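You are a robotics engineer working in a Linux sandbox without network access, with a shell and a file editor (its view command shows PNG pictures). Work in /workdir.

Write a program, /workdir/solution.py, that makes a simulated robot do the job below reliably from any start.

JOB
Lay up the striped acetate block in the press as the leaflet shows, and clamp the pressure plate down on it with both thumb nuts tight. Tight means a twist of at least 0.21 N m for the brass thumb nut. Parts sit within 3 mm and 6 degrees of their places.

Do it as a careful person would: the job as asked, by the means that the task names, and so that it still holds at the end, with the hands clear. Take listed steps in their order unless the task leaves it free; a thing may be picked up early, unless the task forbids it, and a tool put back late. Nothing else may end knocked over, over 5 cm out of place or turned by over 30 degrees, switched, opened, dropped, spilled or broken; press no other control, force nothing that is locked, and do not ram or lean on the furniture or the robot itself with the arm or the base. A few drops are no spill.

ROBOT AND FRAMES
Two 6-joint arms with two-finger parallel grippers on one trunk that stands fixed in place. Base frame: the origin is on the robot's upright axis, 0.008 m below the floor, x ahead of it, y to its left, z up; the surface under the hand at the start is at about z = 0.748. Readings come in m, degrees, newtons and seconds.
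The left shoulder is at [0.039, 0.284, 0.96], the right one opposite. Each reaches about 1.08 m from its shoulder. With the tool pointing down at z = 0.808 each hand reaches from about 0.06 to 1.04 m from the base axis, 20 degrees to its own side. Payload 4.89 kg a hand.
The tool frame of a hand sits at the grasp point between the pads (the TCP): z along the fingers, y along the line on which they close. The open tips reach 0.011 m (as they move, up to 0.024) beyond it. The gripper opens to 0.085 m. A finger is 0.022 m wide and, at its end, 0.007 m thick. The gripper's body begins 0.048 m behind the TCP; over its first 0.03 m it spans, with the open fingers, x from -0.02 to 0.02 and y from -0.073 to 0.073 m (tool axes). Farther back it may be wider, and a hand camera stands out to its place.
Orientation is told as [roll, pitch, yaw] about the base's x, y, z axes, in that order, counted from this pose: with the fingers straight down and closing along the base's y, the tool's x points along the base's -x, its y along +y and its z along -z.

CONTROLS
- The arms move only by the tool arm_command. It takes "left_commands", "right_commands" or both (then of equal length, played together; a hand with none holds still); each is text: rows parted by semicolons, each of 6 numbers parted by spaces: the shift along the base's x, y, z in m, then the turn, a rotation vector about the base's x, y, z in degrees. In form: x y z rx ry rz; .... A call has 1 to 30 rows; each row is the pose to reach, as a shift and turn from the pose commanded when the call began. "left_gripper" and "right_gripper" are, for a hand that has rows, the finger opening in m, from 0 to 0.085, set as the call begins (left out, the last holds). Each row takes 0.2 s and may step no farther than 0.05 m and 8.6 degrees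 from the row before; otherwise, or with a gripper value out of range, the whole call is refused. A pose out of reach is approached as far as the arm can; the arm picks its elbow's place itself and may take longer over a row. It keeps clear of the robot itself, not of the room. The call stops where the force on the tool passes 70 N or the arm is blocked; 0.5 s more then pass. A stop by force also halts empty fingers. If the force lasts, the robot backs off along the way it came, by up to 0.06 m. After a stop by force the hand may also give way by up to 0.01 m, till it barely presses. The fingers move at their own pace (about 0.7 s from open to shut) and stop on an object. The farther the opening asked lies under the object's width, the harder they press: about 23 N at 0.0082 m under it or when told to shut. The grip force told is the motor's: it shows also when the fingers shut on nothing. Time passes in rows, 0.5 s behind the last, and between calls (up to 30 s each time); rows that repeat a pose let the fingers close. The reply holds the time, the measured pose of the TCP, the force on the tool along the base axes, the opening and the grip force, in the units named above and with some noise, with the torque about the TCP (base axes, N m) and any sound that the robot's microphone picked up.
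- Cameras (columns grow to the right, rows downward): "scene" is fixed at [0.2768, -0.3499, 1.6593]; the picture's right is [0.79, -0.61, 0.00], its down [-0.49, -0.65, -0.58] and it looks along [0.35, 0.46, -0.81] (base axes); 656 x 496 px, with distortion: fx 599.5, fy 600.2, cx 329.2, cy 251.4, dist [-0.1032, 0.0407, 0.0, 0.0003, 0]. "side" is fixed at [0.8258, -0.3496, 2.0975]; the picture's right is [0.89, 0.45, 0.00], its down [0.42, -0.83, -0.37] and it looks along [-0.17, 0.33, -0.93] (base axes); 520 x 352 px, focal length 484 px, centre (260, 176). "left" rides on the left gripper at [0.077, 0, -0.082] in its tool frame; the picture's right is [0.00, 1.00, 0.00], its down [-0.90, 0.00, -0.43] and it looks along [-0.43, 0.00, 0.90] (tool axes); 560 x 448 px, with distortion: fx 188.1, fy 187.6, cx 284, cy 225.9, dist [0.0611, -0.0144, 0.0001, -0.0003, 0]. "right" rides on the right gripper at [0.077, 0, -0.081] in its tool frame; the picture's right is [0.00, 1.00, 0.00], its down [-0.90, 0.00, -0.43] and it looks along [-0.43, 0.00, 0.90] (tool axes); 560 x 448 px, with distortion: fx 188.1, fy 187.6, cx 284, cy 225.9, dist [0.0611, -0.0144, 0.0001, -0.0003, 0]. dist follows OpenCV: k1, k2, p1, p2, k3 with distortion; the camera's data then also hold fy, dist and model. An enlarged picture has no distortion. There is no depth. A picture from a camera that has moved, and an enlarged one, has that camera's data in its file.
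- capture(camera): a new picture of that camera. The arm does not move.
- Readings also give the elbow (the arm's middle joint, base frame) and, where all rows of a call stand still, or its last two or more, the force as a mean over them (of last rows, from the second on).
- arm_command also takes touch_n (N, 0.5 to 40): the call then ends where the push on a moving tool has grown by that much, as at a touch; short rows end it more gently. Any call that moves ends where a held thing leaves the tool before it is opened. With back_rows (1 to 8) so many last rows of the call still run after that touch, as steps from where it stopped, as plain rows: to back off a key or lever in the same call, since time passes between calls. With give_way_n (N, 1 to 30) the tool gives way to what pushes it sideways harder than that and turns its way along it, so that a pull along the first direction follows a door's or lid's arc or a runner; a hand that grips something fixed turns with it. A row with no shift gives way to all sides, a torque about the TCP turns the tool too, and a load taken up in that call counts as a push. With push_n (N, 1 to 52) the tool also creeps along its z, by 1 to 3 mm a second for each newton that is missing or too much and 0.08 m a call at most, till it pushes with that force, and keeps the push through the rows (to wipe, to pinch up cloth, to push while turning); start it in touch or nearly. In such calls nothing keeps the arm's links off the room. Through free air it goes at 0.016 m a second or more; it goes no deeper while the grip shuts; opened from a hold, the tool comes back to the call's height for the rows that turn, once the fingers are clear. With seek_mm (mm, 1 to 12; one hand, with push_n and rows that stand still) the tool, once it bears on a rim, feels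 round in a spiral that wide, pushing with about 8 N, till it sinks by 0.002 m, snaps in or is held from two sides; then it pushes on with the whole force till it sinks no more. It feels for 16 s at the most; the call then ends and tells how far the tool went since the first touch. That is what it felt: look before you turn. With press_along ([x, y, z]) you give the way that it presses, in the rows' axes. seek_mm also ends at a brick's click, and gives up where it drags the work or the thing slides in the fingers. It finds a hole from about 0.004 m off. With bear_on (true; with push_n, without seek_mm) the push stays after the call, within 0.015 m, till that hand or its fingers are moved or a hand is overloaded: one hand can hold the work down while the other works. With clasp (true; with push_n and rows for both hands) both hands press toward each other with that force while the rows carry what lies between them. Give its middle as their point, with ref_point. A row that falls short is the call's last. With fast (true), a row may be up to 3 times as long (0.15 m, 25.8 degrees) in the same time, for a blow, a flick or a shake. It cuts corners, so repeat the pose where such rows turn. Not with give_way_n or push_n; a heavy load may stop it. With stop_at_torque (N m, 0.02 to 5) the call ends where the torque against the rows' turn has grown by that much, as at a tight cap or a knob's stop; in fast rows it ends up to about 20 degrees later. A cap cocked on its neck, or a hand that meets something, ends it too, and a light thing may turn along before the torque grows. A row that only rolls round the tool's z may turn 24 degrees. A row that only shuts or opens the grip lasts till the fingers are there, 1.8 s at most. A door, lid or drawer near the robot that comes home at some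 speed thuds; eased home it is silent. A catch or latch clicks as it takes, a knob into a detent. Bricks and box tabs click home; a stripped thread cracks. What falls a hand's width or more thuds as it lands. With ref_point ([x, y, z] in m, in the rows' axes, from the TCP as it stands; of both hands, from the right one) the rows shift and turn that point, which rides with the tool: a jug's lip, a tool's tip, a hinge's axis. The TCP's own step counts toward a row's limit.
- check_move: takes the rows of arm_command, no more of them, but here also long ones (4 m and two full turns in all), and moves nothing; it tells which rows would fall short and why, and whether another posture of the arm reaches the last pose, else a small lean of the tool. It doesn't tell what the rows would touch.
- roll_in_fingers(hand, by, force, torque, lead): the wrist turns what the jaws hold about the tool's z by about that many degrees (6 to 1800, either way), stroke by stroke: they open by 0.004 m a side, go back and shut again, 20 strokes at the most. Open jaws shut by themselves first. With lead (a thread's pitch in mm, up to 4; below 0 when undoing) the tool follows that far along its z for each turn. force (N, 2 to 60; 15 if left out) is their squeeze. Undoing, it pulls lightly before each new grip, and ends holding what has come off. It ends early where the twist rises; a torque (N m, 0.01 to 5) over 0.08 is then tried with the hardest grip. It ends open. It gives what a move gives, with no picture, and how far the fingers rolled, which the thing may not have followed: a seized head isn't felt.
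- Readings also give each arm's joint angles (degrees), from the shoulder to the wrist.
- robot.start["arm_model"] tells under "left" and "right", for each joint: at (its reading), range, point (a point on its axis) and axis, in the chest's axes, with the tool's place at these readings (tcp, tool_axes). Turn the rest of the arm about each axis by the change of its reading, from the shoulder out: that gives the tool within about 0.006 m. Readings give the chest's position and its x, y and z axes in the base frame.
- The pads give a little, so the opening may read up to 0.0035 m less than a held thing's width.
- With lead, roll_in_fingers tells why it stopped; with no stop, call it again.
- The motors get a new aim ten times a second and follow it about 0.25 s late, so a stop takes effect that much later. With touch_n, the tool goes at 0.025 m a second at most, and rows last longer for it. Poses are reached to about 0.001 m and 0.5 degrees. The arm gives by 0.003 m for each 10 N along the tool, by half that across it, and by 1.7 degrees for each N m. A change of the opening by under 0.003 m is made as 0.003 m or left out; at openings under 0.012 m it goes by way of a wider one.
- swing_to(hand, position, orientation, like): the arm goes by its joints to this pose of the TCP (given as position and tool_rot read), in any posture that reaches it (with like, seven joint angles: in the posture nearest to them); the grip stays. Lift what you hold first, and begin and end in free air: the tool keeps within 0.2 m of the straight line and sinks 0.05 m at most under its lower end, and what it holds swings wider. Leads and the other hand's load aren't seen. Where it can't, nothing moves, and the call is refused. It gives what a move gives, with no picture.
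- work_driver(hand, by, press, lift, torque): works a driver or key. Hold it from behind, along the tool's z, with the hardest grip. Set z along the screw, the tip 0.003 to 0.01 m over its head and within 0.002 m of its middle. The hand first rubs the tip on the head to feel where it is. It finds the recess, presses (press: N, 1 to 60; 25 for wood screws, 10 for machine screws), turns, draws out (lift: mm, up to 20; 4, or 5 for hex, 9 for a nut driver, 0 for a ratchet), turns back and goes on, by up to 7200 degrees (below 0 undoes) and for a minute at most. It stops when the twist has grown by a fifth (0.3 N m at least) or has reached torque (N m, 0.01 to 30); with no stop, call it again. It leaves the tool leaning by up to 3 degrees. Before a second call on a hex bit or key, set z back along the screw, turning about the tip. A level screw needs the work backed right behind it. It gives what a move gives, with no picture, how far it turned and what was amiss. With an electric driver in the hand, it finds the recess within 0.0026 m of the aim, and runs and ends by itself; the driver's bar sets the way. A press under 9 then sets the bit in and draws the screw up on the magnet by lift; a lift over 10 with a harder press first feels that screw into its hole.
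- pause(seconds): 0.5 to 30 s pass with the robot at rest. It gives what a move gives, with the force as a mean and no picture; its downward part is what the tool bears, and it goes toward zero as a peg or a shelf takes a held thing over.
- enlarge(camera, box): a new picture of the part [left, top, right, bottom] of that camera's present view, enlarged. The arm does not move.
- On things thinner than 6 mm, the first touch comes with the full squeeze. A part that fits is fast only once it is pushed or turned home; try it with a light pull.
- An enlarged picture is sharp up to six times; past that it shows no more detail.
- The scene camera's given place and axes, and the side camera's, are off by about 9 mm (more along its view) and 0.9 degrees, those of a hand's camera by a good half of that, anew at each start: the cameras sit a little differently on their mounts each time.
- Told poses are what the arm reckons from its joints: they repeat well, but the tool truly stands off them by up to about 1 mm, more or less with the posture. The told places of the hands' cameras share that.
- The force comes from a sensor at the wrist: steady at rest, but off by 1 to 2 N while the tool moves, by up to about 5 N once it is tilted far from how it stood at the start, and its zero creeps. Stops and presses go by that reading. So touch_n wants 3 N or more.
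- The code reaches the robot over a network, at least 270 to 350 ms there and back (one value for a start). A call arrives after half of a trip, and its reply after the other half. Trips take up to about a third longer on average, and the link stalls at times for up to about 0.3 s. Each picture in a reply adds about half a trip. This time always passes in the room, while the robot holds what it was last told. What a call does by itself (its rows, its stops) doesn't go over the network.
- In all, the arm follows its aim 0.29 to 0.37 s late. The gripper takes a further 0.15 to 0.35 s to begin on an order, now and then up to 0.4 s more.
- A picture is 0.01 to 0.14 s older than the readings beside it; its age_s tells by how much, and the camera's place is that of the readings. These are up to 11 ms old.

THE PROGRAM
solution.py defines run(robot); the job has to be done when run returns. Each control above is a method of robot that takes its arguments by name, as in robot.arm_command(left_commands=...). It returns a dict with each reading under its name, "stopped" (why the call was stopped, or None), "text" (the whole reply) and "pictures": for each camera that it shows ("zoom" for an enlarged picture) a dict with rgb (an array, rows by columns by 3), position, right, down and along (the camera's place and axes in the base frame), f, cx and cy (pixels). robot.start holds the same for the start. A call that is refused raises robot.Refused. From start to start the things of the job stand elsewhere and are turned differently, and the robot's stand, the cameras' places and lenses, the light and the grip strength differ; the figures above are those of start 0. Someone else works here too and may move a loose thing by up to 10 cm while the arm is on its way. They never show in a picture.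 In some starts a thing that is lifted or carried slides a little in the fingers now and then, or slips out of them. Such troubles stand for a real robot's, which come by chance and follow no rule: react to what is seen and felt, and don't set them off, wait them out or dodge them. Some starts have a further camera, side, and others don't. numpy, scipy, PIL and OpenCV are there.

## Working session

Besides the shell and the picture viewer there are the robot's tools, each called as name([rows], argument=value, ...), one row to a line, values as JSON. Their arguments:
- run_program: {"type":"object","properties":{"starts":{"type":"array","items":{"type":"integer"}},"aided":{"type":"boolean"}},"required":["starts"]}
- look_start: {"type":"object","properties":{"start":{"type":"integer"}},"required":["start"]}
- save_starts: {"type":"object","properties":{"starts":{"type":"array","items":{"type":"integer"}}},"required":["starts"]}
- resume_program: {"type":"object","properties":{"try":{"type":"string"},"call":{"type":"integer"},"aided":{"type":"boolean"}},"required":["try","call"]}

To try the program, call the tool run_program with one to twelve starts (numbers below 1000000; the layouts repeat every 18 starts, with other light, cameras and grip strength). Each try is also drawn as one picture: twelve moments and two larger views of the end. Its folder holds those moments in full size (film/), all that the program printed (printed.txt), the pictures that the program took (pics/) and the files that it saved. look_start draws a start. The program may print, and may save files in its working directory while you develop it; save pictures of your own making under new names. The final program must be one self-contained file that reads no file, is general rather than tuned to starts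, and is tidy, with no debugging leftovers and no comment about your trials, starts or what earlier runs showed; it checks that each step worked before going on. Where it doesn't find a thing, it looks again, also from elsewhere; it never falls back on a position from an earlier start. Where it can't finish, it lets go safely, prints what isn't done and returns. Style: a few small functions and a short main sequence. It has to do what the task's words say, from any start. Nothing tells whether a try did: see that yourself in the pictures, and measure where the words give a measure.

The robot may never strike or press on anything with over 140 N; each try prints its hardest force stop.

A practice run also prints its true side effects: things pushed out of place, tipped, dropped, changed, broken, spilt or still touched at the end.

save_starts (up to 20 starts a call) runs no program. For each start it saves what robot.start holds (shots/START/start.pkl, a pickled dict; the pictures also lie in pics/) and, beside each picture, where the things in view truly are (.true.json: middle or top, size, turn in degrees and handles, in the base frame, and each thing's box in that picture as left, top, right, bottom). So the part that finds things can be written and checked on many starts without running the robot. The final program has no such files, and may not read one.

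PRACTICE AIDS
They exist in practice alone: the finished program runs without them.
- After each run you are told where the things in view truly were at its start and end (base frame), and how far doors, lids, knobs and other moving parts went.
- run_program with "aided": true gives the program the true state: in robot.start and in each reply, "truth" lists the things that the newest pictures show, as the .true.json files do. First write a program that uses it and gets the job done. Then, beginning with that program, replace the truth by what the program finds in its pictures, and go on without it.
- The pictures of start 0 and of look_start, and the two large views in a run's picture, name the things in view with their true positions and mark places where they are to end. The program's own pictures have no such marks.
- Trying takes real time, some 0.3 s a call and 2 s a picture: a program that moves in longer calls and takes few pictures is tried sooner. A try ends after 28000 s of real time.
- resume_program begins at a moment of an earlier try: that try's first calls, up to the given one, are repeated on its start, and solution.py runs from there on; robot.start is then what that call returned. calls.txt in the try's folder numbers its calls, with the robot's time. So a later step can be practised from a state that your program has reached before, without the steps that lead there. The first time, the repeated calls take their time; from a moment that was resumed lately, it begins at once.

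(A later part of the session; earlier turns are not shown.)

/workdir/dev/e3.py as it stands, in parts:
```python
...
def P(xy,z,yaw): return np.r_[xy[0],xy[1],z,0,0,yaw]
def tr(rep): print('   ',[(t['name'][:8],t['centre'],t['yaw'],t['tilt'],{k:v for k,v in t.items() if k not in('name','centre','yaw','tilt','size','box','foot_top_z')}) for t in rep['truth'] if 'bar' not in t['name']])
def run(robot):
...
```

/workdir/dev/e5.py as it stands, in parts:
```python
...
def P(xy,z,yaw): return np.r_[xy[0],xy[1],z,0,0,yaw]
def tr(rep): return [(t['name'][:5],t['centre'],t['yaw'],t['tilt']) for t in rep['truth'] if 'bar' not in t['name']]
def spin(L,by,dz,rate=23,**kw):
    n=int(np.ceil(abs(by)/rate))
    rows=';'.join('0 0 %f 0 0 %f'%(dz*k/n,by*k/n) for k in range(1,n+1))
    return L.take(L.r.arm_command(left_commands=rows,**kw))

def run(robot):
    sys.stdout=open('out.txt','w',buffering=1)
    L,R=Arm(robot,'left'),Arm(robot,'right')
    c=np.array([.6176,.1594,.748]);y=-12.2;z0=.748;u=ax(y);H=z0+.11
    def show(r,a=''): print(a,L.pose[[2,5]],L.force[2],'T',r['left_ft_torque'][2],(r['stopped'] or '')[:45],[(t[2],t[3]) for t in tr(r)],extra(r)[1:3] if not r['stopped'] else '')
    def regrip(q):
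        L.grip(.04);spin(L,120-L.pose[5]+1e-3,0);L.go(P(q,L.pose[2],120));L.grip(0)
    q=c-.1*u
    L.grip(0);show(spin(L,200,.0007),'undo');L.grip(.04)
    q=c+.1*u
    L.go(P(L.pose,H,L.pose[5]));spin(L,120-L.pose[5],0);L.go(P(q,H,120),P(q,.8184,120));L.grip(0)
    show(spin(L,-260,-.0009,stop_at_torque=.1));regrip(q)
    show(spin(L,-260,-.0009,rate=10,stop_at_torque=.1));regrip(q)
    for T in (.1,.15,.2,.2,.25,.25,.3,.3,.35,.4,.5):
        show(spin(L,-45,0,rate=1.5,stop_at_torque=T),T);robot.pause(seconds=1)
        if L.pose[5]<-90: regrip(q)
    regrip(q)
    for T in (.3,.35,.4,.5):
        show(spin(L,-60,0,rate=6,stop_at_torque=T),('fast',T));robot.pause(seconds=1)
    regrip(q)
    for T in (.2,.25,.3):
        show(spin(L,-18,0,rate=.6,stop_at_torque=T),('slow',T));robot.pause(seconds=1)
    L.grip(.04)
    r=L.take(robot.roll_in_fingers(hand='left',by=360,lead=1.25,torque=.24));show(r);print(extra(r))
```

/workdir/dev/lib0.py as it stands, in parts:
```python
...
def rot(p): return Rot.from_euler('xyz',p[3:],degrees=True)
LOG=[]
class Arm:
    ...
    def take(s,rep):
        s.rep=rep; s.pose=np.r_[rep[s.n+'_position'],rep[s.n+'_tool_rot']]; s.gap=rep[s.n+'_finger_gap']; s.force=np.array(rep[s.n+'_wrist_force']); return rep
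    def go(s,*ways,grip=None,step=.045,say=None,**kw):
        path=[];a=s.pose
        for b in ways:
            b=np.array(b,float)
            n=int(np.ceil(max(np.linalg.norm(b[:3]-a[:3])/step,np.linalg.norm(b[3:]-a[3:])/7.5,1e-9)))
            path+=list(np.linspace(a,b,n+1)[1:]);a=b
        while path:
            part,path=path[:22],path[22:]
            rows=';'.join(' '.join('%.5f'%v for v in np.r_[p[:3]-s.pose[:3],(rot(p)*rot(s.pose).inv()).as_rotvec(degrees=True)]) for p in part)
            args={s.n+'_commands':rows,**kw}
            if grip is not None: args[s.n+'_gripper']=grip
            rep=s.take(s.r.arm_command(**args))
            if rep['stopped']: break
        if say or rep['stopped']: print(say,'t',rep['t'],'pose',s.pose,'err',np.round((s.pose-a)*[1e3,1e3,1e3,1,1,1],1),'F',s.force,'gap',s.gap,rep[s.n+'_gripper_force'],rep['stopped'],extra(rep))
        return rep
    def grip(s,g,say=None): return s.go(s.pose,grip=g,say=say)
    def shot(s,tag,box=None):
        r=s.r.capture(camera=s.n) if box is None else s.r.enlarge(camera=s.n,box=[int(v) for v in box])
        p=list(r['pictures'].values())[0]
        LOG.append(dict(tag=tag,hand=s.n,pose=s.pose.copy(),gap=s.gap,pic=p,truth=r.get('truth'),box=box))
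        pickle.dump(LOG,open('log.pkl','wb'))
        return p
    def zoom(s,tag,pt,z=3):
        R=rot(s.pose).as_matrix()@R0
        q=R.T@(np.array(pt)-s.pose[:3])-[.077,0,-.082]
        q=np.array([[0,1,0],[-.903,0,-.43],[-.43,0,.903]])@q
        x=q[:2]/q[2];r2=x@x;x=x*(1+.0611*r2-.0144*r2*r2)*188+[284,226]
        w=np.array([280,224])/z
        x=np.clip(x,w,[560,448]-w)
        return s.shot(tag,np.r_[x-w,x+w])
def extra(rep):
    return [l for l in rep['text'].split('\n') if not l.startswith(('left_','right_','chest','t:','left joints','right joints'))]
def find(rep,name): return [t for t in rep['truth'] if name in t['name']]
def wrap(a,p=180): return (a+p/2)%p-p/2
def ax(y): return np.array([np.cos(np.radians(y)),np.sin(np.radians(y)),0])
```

resume_program(try="007_start0", call=276, aided=true)

```text
start 0: the program ran to its end; ended at 763 s after 67 calls; force stops 0; side effects: none; picture: runs/009_start0/film.png
truly, at the start (base frame, m): acetate press middle [0.618, 0.16, 0.775], turned 168.0 degrees; black acetate bar middle [0.623, -0.159, 0.762], turned -88.0 degrees; cream acetate bar middle [0.658, 0.456, 0.762], turned -117.0 degrees; brown acetate bar middle [0.703, -0.152, 0.762], turned -84.0 degrees; orange acetate bar middle [0.652, 0.492, 0.762], turned -88.0 degrees; teal acetate bar middle [0.569, 0.531, 0.762], turned -86.0 degrees; red acetate bar middle [0.606, -0.008, 0.762], turned -94.0 degrees; yellow acetate bar middle [0.583, 0.348, 0.762], turned -88.0 degrees; red acetate bar middle [0.572, 0.485, 0.762], turned -86.0 degrees; teal acetate bar middle [0.731, -0.009, 0.762], turned -152.0 degrees; orange acetate bar middle [0.7, 0.373, 0.762], turned 177.0 degrees; brown acetate bar middle [0.701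, 0.281, 0.757], turned -157.0 degrees; cream acetate bar middle [0.673, -0.051, 0.762], turned -177.0 degrees; black acetate bar middle [0.6, -0.061, 0.762], turned 68.0 degrees; pressure plate middle [0.74, 0.452, 0.767], turned -86.0 degrees; brass thumb nut middle [0.779, -0.046, 0.761], turned -86.0 degrees
truly, at the end (base frame, m): acetate press middle [0.618, 0.159, 0.775], turned 168.0 degrees; black acetate bar middle [0.691, 0.143, 0.771], turned -12.0 degrees; cream acetate bar middle [0.679, 0.146, 0.771], turned 168.0 degrees; brown acetate bar middle [0.667, 0.148, 0.771], turned -12.0 degrees; orange acetate bar middle [0.655, 0.152, 0.771], turned -12.0 degrees; teal acetate bar middle [0.644, 0.154, 0.771], turned -12.0 degrees; red acetate bar middle [0.632, 0.156, 0.771], turned -12.0 degrees; yellow acetate bar middle [0.619, 0.159, 0.771], turned -12.0 degrees; red acetate bar middle [0.605, 0.162, 0.771], turned -12.0 degrees; teal acetate bar middle [0.594, 0.164, 0.771], turned 168.0 degrees; orange acetate bar middle [0.582, 0.167, 0.771], turned 168.0 degrees; brown acetate bar middle [0.57, 0.17, 0.771], turned 168.0 degrees; cream acetate bar middle [0.558, 0.172, 0.771], turned 168.0 degrees; black acetate bar middle [0.546, 0.175, 0.771], turned -13.0 degrees; pressure plate middle [0.617, 0.159, 0.785], turned -12.0 degrees; brass thumb nut middle [0.715, 0.138, 0.796], turned 16.0 degrees
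```

```bash
cd /workdir; D=$(ls -d runs/* | tail -1); cat $D/out.txt | cut -c1-300
```

```text
undo [ 0.8175 50.2   ] 0.2 T -0.04  [(168.0, 0), (-12.0, 0), (165.0, 0)] []
 [   0.8181 -140.1   ] 0.4 T 0.01  [(168.0, 0), (-12.0, 0), (-95.0, 0)] []
 [   0.8173 -115.5   ] 0.5 T -0.07 stopped in row 25 (left hand): the torque gre [(168.0, 0), (-12.0, 0), (33.0, 0)] 
0.1 [  0.8178 118.3   ] 0.0 T -0.09 stopped in row 3 (left hand): the torque grew [(168.0, 0), (-12.0, 0), (32.0, 0)] 
0.15 [  0.8177 109.6   ] -0.1 T -0.1 stopped in row 7 (left hand): the torque grew [(168.0, 0), (-12.0, 0), (29.0, 0)] 
0.2 [  0.8177 100.9   ] 0.1 T -0.05 stopped in row 7 (left hand): the torque grew [(168.0, 0), (-12.0, 0), (24.0, 0)] 
0.2 [ 0.8177 99.8   ] 0.2 T -0.13 stopped in row 3 (left hand): the torque grew [(168.0, 0), (-12.0, 0), (23.0, 0)] 
0.25 [ 0.8176 82.9   ] 0.6 T -0.08 stopped in row 13 (left hand): the torque gre [(168.0, 0), (-12.0, 0), (22.0, 0)] 
0.25 [ 0.8174 43.2   ] -0.4 T -0.09 stopped in row 28 (left hand): the torque gre [(168.0, 0), (-12.0, 0), (21.0, 0)] 
0.3 [ 0.8175 -1.1   ] -0.2 T 0.07  [(168.0, 0), (-12.0, 0), (20.0, 0)] []
0.3 [  0.8173 -46.    ] 0.2 T 0.16  [(168.0, 0), (-12.0, 0), (20.0, 0)] []
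0.35 [  0.8171 -91.2   ] 0.2 T 0.11  [(168.0, 0), (-12.0, 0), (19.0, 0)] []
0.4 [ 0.8173 75.2   ] 0.1 T 0.18  [(168.0, 0), (-12.0, 0), (19.0, 0)] []
0.5 [ 0.8172 30.    ] -0.3 T 0.07  [(168.0, 0), (-12.0, 0), (19.0, 0)] []
('fast', 0.3) [ 0.8173 60.3   ] -0.5 T 0.16  [(168.0, 0), (-12.0, 0), (18.0, 0)] []
('fast', 0.35) [0.8172 0.2   ] 0.7 T 0.12  [(168.0, 0), (-12.0, 0), (18.0, 0)] []
('fast', 0.4) [  0.8171 -60.1   ] -0.1 T 0.13  [(168.0, 0), (-12.0, 0), (18.0, 0)] []
('fast', 0.5) [   0.8172 -119.7   ] 0.3 T 0.13  [(168.0, 0), (-12.0, 0), (18.0, 0)] []
('slow', 0.2) [  0.8172 111.4   ] 0.1 T -0.09 stopped in row 17 (left hand): the torque gre [(168.0, 0), (-12.0, 0), (17.0, 0)] 
('slow', 0.25) [ 0.8172 93.8   ] 0.2 T 0.2  [(168.0, 0), (-12.0, 0), (17.0, 0)] []
('slow', 0.3) [ 0.8172 75.9   ] 0.0 T 0.21  [(168.0, 0), (-12.0, 0), (17.0, 0)] []
 [   0.8165 -104.3   ] 0.3 T -0.02  [(168.0, 0), (-12.0, 0), (16.0, 0)] ['fingers rolled: 360.0', 'strokes: 4']
['stops so far: 1', 'fingers rolled: 360.0', 'strokes: 4']
```

```bash
cd /workdir; python3 - <<'E'
s=open('dev/e4.py').read()
s=s[:s.index('def run')]+'''
def run(robot):
    sys.stdout=open('out.txt','w',buffering=1)
    L,R=Arm(robot,'left'),Arm(robot,'right')
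    c=np.array([.6176,.1594,.748]);y=-12.2;z0=.748;u=ax(y);H=z0+.11
    def show(r,a=''): print(a,L.pose[[2,5]],L.force,L.gap,r['left_gripper_force'],'T',r['left_ft_torque'][2],(r['stopped'] or '')[:45],[(t[2],t[3]) for t in tr(r)],extra(r)[1:3] if not r['stopped'] else '')
    def regrip(q):
        L.grip(.04);spin(L,120-L.pose[5]+1e-3,0);L.go(P(q,L.pose[2],120));L.grip(0)
    q=c-.1*u
    L.grip(0);show(spin(L,150,.0005),'undo');L.grip(.04)
    q=c+.1*u
    L.go(P(L.pose,H,L.pose[5]));spin(L,120-L.pose[5],0);L.go(P(q,H,120),P(q,.8184,120));L.grip(0)
    show(spin(L,-260,-.0009,stop_at_torque=.1));regrip(q)
    show(spin(L,-260,-.0009,rate=15,stop_at_torque=.15));L.grip(.04)
    spin(L,120-L.pose[5],0);L.go(P(q,.8135,120));L.grip(0)
    for T in (.2,.25,.3,.35):
        show(spin(L,-24,0,rate=2,stop_at_torque=T),('deep',T));robot.pause(seconds=1)
    L.go(np.r_[L.pose[:3]+.003*ax(L.pose[5]+90),L.pose[3:]],say='side')
    for T in (.25,.3,.35):
        show(spin(L,-24,0,rate=2,stop_at_torque=T,ref_point=[q[0]-L.pose[0],q[1]-L.pose[1],0]),('side',T));robot.pause(seconds=1)
    L.grip(.04);L.go(P(q,.835,L.pose[5]));spin(L,120-L.pose[5],0);L.go(P(q,.831,120),grip=.016);L.grip(.016)
    L.go(P(q,.822,120),step=.002,touch_n=5,say='top')
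    for F,T in ((20,.15),(30,.2),(40,.25),(40,.3),(50,.35),(50,.4),(50,.5)):
        rows=';'.join(['0 0 0 0 0 0']*6+['0 0 0 0 0 %f'%(-2*k) for k in range(1,16)])
        show(L.take(robot.arm_command(left_commands=rows,push_n=F,stop_at_torque=T)),('top',F,T));show(L.take(robot.pause(seconds=1)))
'''
open('dev/e5.py','w').write(s)
E
cat dev/lib0.py dev/e5.py > solution.py
```

```text
(no output)
```

resume_program(try="007_start0", call=276, aided=true)

```text
start 0: the program ran to its end; ended at 654 s after 52 calls; force stops 0; side effects: press plate is still touched; press nut0 is still touched; picture: runs/010_start0/film.png
truly, at the start (base frame, m): acetate press middle [0.618, 0.16, 0.775], turned 168.0 degrees; black acetate bar middle [0.623, -0.159, 0.762], turned -88.0 degrees; cream acetate bar middle [0.658, 0.456, 0.762], turned -117.0 degrees; brown acetate bar middle [0.703, -0.152, 0.762], turned -84.0 degrees; orange acetate bar middle [0.652, 0.492, 0.762], turned -88.0 degrees; teal acetate bar middle [0.569, 0.531, 0.762], turned -86.0 degrees; red acetate bar middle [0.606, -0.008, 0.762], turned -94.0 degrees; yellow acetate bar middle [0.583, 0.348, 0.762], turned -88.0 degrees; red acetate bar middle [0.572, 0.485, 0.762], turned -86.0 degrees; teal acetate bar middle [0.731, -0.009, 0.762], turned -152.0 degrees; orange acetate bar middle [0.7, 0.373, 0.762], turned 177.0 degrees; brown acetate bar middle [0.701, 0.281, 0.757], turned -157.0 degrees; cream acetate bar middle [0.673, -0.051, 0.762], turned -177.0 degrees; black acetate bar middle [0.6, -0.061, 0.762], turned 68.0 degrees; pressure plate middle [0.74, 0.452, 0.767], turned -86.0 degrees; brass thumb nut middle [0.779, -0.046, 0.761], turned -86.0 degrees
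truly, at the end (base frame, m): acetate press middle [0.618, 0.16, 0.775], turned 168.0 degrees; black acetate bar middle [0.691, 0.143, 0.771], turned -12.0 degrees; cream acetate bar middle [0.679, 0.146, 0.771], turned 168.0 degrees; brown acetate bar middle [0.668, 0.149, 0.771], turned -12.0 degrees; orange acetate bar middle [0.655, 0.152, 0.771], turned -12.0 degrees; teal acetate bar middle [0.644, 0.154, 0.771], turned -12.0 degrees; red acetate bar middle [0.632, 0.156, 0.771], turned -12.0 degrees; yellow acetate bar middle [0.619, 0.159, 0.771], turned -12.0 degrees; red acetate bar middle [0.605, 0.162, 0.771], turned -12.0 degrees; teal acetate bar middle [0.594, 0.164, 0.771], turned 168.0 degrees; orange acetate bar middle [0.583, 0.167, 0.771], turned 168.0 degrees; brown acetate bar middle [0.57, 0.17, 0.771], turned 168.0 degrees; cream acetate bar middle [0.558, 0.172, 0.771], turned 168.0 degrees; black acetate bar middle [0.546, 0.175, 0.771], turned -12.0 degrees; pressure plate middle [0.618, 0.159, 0.784], turned -12.0 degrees; brass thumb nut middle [0.716, 0.138, 0.796], turned -8.0 degrees
```

```bash
cd /workdir; D=$(ls -d runs/* | tail -1); cat $D/out.txt | cut -c1-260
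```

```text
undo [0.8173 0.2   ] [2.2 2.  0. ] 0.0297 22.6 T -0.03  [(168.0, 0), (-12.0, 0), (165.0, 0)] []
 [   0.8172 -140.4   ] [ 1.  -0.9  0.3] 0.0297 22.8 T 0.03  [(168.0, 0), (-12.0, 0), (-95.0, 0)] []
 [   0.8166 -138.2   ] [ 0.5 -0.1  0.1] 0.0297 22.5 T -0.14 stopped in row 18 (left hand): the torque gre [(168.0, 0), (-12.0, 0), (13.0, 0)] 
('deep', 0.2) [  0.8132 105.6   ] [ 0.5 -0.5  0.5] 0.0297 22.8 T -0.15 stopped in row 9 (left hand): the torque grew [(168.0, 0), (-12.0, 0), (7.0, 0)] 
('deep', 0.25) [  0.8131 102.    ] [ 0.1 -0.2 -0.3] 0.0297 23.1 T -0.1 stopped in row 3 (left hand): the torque grew [(168.0, 0), (-12.0, 0), (6.0, 0)] 
('deep', 0.3) [ 0.8129 78.7   ] [ 0.6 -0.5  0.3] 0.0301 22.7 T 0.13  [(168.0, 0), (-12.0, 0), (6.0, 0)] []
('deep', 0.35) [ 0.8127 54.6   ] [ 0.  -0.7  0.2] 0.0297 22.9 T 0.08  [(168.0, 0), (-12.0, 0), (5.0, 0)] []
side t 582.8 pose [ 0.7153  0.1388  0.8127 -0.2     0.3    54.3   ] err [ 2.4 -1.6  0.  -0.2  0.  -0.3] F [ 8.2 -6.4  0.2] gap 0.0297 22.6 None ['stops so far: 1']
('side', 0.25) [ 0.813 30.9  ] [ 7.4 -6.4 -0.1] 0.0297 23.1 T 0.18  [(168.0, 0), (-12.0, 0), (5.0, 0)] []
('side', 0.3) [0.813 6.6  ] [ 3.4 -6.5 -0.2] 0.0301 22.9 T 0.18  [(168.0, 0), (-12.0, 0), (4.0, 0)] []
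('side', 0.35) [  0.8129 -17.4   ] [ 0.6 -5.8  0.1] 0.0301 22.8 T 0.09  [(168.0, 0), (-12.0, 0), (4.0, 0)] []
top t 610.4 pose [  0.7156   0.1385   0.8276   0.      -0.1    120.    ] err [ 0.3  0.2  5.6  0.  -0.1  0. ] F [ 0.1 -0.1  1.1] gap 0.0161 0.1 stopped in row 5 (left hand): the force on the tool changed by as much as was asked; the commanded pose now lies on t
('top', 20, 0.15) [  0.8273 116.7   ] [ 1.  -0.2  0.9] 0.0161 0.3 T 0.01 stopped in row 10 (left hand): the torque gre [(168.0, 0), (-12.0, 0), (3.0, 0)] 
 [  0.8273 116.7   ] [0.5 0.2 0.1] 0.0161 0.0 T 0.02  [(168.0, 0), (-12.0, 0), (3.0, 0)] []
('top', 30, 0.2) [  0.8273 112.4   ] [ 0.3 -0.3  3.4] 0.0164 0.3 T -0.01 stopped in row 9 (left hand): the torque grew [(168.0, 0), (-12.0, 0), (1.0, 0)] 
 [  0.8273 112.3   ] [-0.5 -0.8  3.2] 0.0161 0.0 T 0.0  [(168.0, 0), (-12.0, 0), (1.0, 0)] []
('top', 40, 0.25) [  0.8272 107.2   ] [-0.6 -0.1  3. ] 0.0161 0.2 T -0.02 stopped in row 10 (left hand): the torque gre [(168.0, 0), (-12.0, 0), (-2.0, 0)] 
 [  0.8272 107.1   ] [-0.9 -0.4  3.6] 0.0157 0.1 T -0.02  [(168.0, 0), (-12.0, 0), (-2.0, 0)] []
('top', 40, 0.3) [ 0.8272 97.5   ] [ 0.6 -0.3  3.7] 0.0161 0.2 T -0.01 stopped in row 13 (left hand): the torque gre [(168.0, 0), (-12.0, 0), (-4.0, 0)] 
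 [ 0.8272 97.5   ] [ 0.6 -0.6  3.2] 0.0157 0.1 T -0.01  [(168.0, 0), (-12.0, 0), (-4.0, 0)] []
('top', 50, 0.35) [ 0.8274 95.7   ] [1.  0.1 3.1] 0.0157 0.0 T 0.0 stopped in row 9 (left hand): the torque grew [(168.0, 0), (-12.0, 0), (-6.0, 0)] 
 [ 0.8274 95.7   ] [0.7 0.  3.5] 0.0161 0.2 T 0.02  [(168.0, 0), (-12.0, 0), (-6.0, 0)] []
('top', 50, 0.4) [ 0.8269 65.9   ] [-8.6 -9.1 50.2] 0.0175 4.1 T 0.17  [(168.0, 0), (-12.0, 0), (-6.0, 0)] []
 [ 0.8269 65.8   ] [-8.6 -9.3 49.9] 0.0175 4.0 T 0.14  [(168.0, 0), (-12.0, 0), (-6.0, 0)] []
('top', 50, 0.5) [ 0.8271 36.1   ] [-19.6  -8.4  49. ] 0.0123 5.7 T 0.3  [(168.0, 0), (-12.0, 0), (-8.0, 0)] []
 [ 0.8121 35.5   ] [-4.3 -3.  18.3] 0.0259 9.1 T -0.02  [(168.0, 0), (-12.0, 0), (-8.0, 0)] []
```

```bash
cd /workdir
python3 - <<'E'
s=open('dev/lib0.py').read()
s=s.replace("""        LOG.append(dict(tag=tag,hand=s.n,pose=s.pose.copy(),gap=s.gap,pic=p,truth=r.get('truth'),box=box))
        pickle.dump(LOG,open('log.pkl','wb'))""","""        LOG.append(dict(tag=tag,hand=s.n,pose=s.pose.copy(),gap=s.gap,pic={**p,'rgb':cv2.imencode('.png',p['rgb'])[1]},truth=r.get('truth'),box=box))
        with open('log.pkl','ab') as f: pickle.dump(LOG[-1],f)""")
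open('dev/lib0.py','w').write(s)
E
cat > dev/e6.py <<'E'
import sys
WID=dict(black=.014,cream=.01,brown=.014,orange=.012,teal=.011,red=.012,yellow=.016)
def P(xy,z,yaw): return np.r_[xy[0],xy[1],z,0,0,yaw]
def run(robot):
    sys.stdout=open('out.txt','w',buffering=1)
    L,R=Arm(robot,'left'),Arm(robot,'right')
    S=robot.start
    pickle.dump(S['truth'],open('truth0.pkl','wb'))
    for A,s in ((L,1),(R,-1)):
        A.go([.38,.29*s+(.16 if s>0 else 0),1.05,0,0,0])
        A.shot('fing',[150,200,420,416])
        A.grip(.05);A.shot('fing',[200,230,370,366])
        A.grip(.02);A.shot('fing',[210,230,360,350])
        r=A.grip(0);print('grip',r[A.n+'_gripper_force'],A.gap);A.grip(.085)
    for A,st in ((R,[(.70,-.25),(.70,0)]),(L,[(.70,.42),(.70,.15)])):
        for x,y in st:
            A.go([x,y,1.06,0,8,0])
            A.shot('over',[0,0,560,448])
            for yy in ((-.25,0) if A is R else (.42,.15)):
                for xx in (.62,.85): A.zoom('tile',[xx,yy,.75],3)
        if A is R: A.go([.36,-.29,1.1,0,0,0])
    pr=find(S,'acetate press')[0];c=np.array(pr['centre']);z0=pr['foot_top_z'][0];y=wrap(pr['yaw']);c[2]=z0;u=ax(y);H=z0+.11
    for yy,pitch,h in ((0,0,.13),(90,20,.11),(-90,-15,.11)):
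        L.go(np.r_[c+[-.02,0.01,h]+ax(yy)*pitch*.002,0,pitch,yy])
        L.zoom('press',c+[0,0,.012],2)
    ok=lambda t:np.hypot(t['centre'][0]-.06,t['centre'][1]-.42)<.9 and t['centre'][1]>-.15
    def rel(rep,name):
        T=find(rep,name)
        if not T: return None
        t=min(T,key=lambda t:np.linalg.norm(t['centre']-L.pose[:3]))
        return np.round(rot(L.pose).inv().apply(t['centre']-L.pose[:3])*1e3).tolist(),round(wrap(t['yaw']-L.pose[5])),t['tilt'],L.gap
    todo=[]
    for col in WID: todo+=[t for t in find(S,col) if ok(t)][:1]
    edge=-.082+sum(t['size'][0] for t in todo)+.012
    for b in todo+[t for t in find(S,'plate')+find(S,'nut') if ok(t)]:
        name=b['name'];bar='bar' in name;w=b['size'][0];g=b['size'][1]
        yb=wrap(b['yaw']);off=.0125-w/2 if bar else 0
        p=np.array(b['centre'])-off*ax(yb);zt=b['foot_top_z'][1]
        L.go(P(L.pose,H,L.pose[5]),P(p,H,yb),P(p,zt+.06,yb),grip=g+.008)
        L.zoom('pre '+name,b['centre'],3 if 'plate' not in name else 1.5)
        T=find(LOG[-1],name)
        if not T or min(np.linalg.norm(np.subtract(t['centre'],b['centre'])) for t in T)>.002: print('MOVED',b,T);continue
        zg=zt+np.interp(g,[.03,.04,.05],[.0239,.0228,.0213])-(.008 if 'plate' in name else .01)
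        L.go(P(p,zt+.025,yb));L.go(P(p,zg,yb),step=.01,touch_n=6)
        r=L.grip(g-.012);print(name,r['left_gripper_force'],rel(r,name),end=' ')
        if bar: q=c+u*(edge-w/2-off);edge-=w+.001;zq=z0+.032+.0113+.022
        elif 'plate' in name: q=c;zq=z0+.054+.005+.008+.0148
        else: q=c-.1*u;zq=z0+.054+.015+.0139+.01
        via=[P(p-[.08,0,0],H,yb),P(c-[.08,0,0],H,y)] if 'plate' in name else []
        r=L.go(P(L.pose,H,yb),*via,P(q,H,y),P(q,zq,y));print(rel(r,name),extra(r),end=' ')
        if 'plate' in name: L.shot('held '+name,[60,0,508,358])
        else: L.zoom('held '+name,L.pose[:3]+off*u-[0,0,.025],3.5)
        if abs(L.gap-g)>.004: print('LOST');L.go(P(L.pose,H+.05,L.pose[5]),grip=.085);L.shot('lost',[0,0,560,448]);print(find(LOG[-1],name));continue
        if bar: r=L.go(P(q,zq-.024,y),step=.005,touch_n=5)
        else: L.go(P(q,H,y),*via[::-1],P(p,H,yb),P(p,zg+.01,yb));r=L.go(P(p,zg,yb),step=.005,touch_n=5)
        print(rel(r,name));L.grip(g+.008)
    L.go(P(L.pose,H,L.pose[5]))
E
cat dev/lib0.py dev/e6.py | sed "s/if say or rep\['stopped'\]: print/if say or (rep['stopped'] and 'as much as' not in rep['stopped']): print/" > solution.py
```

```text
(no output)
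```

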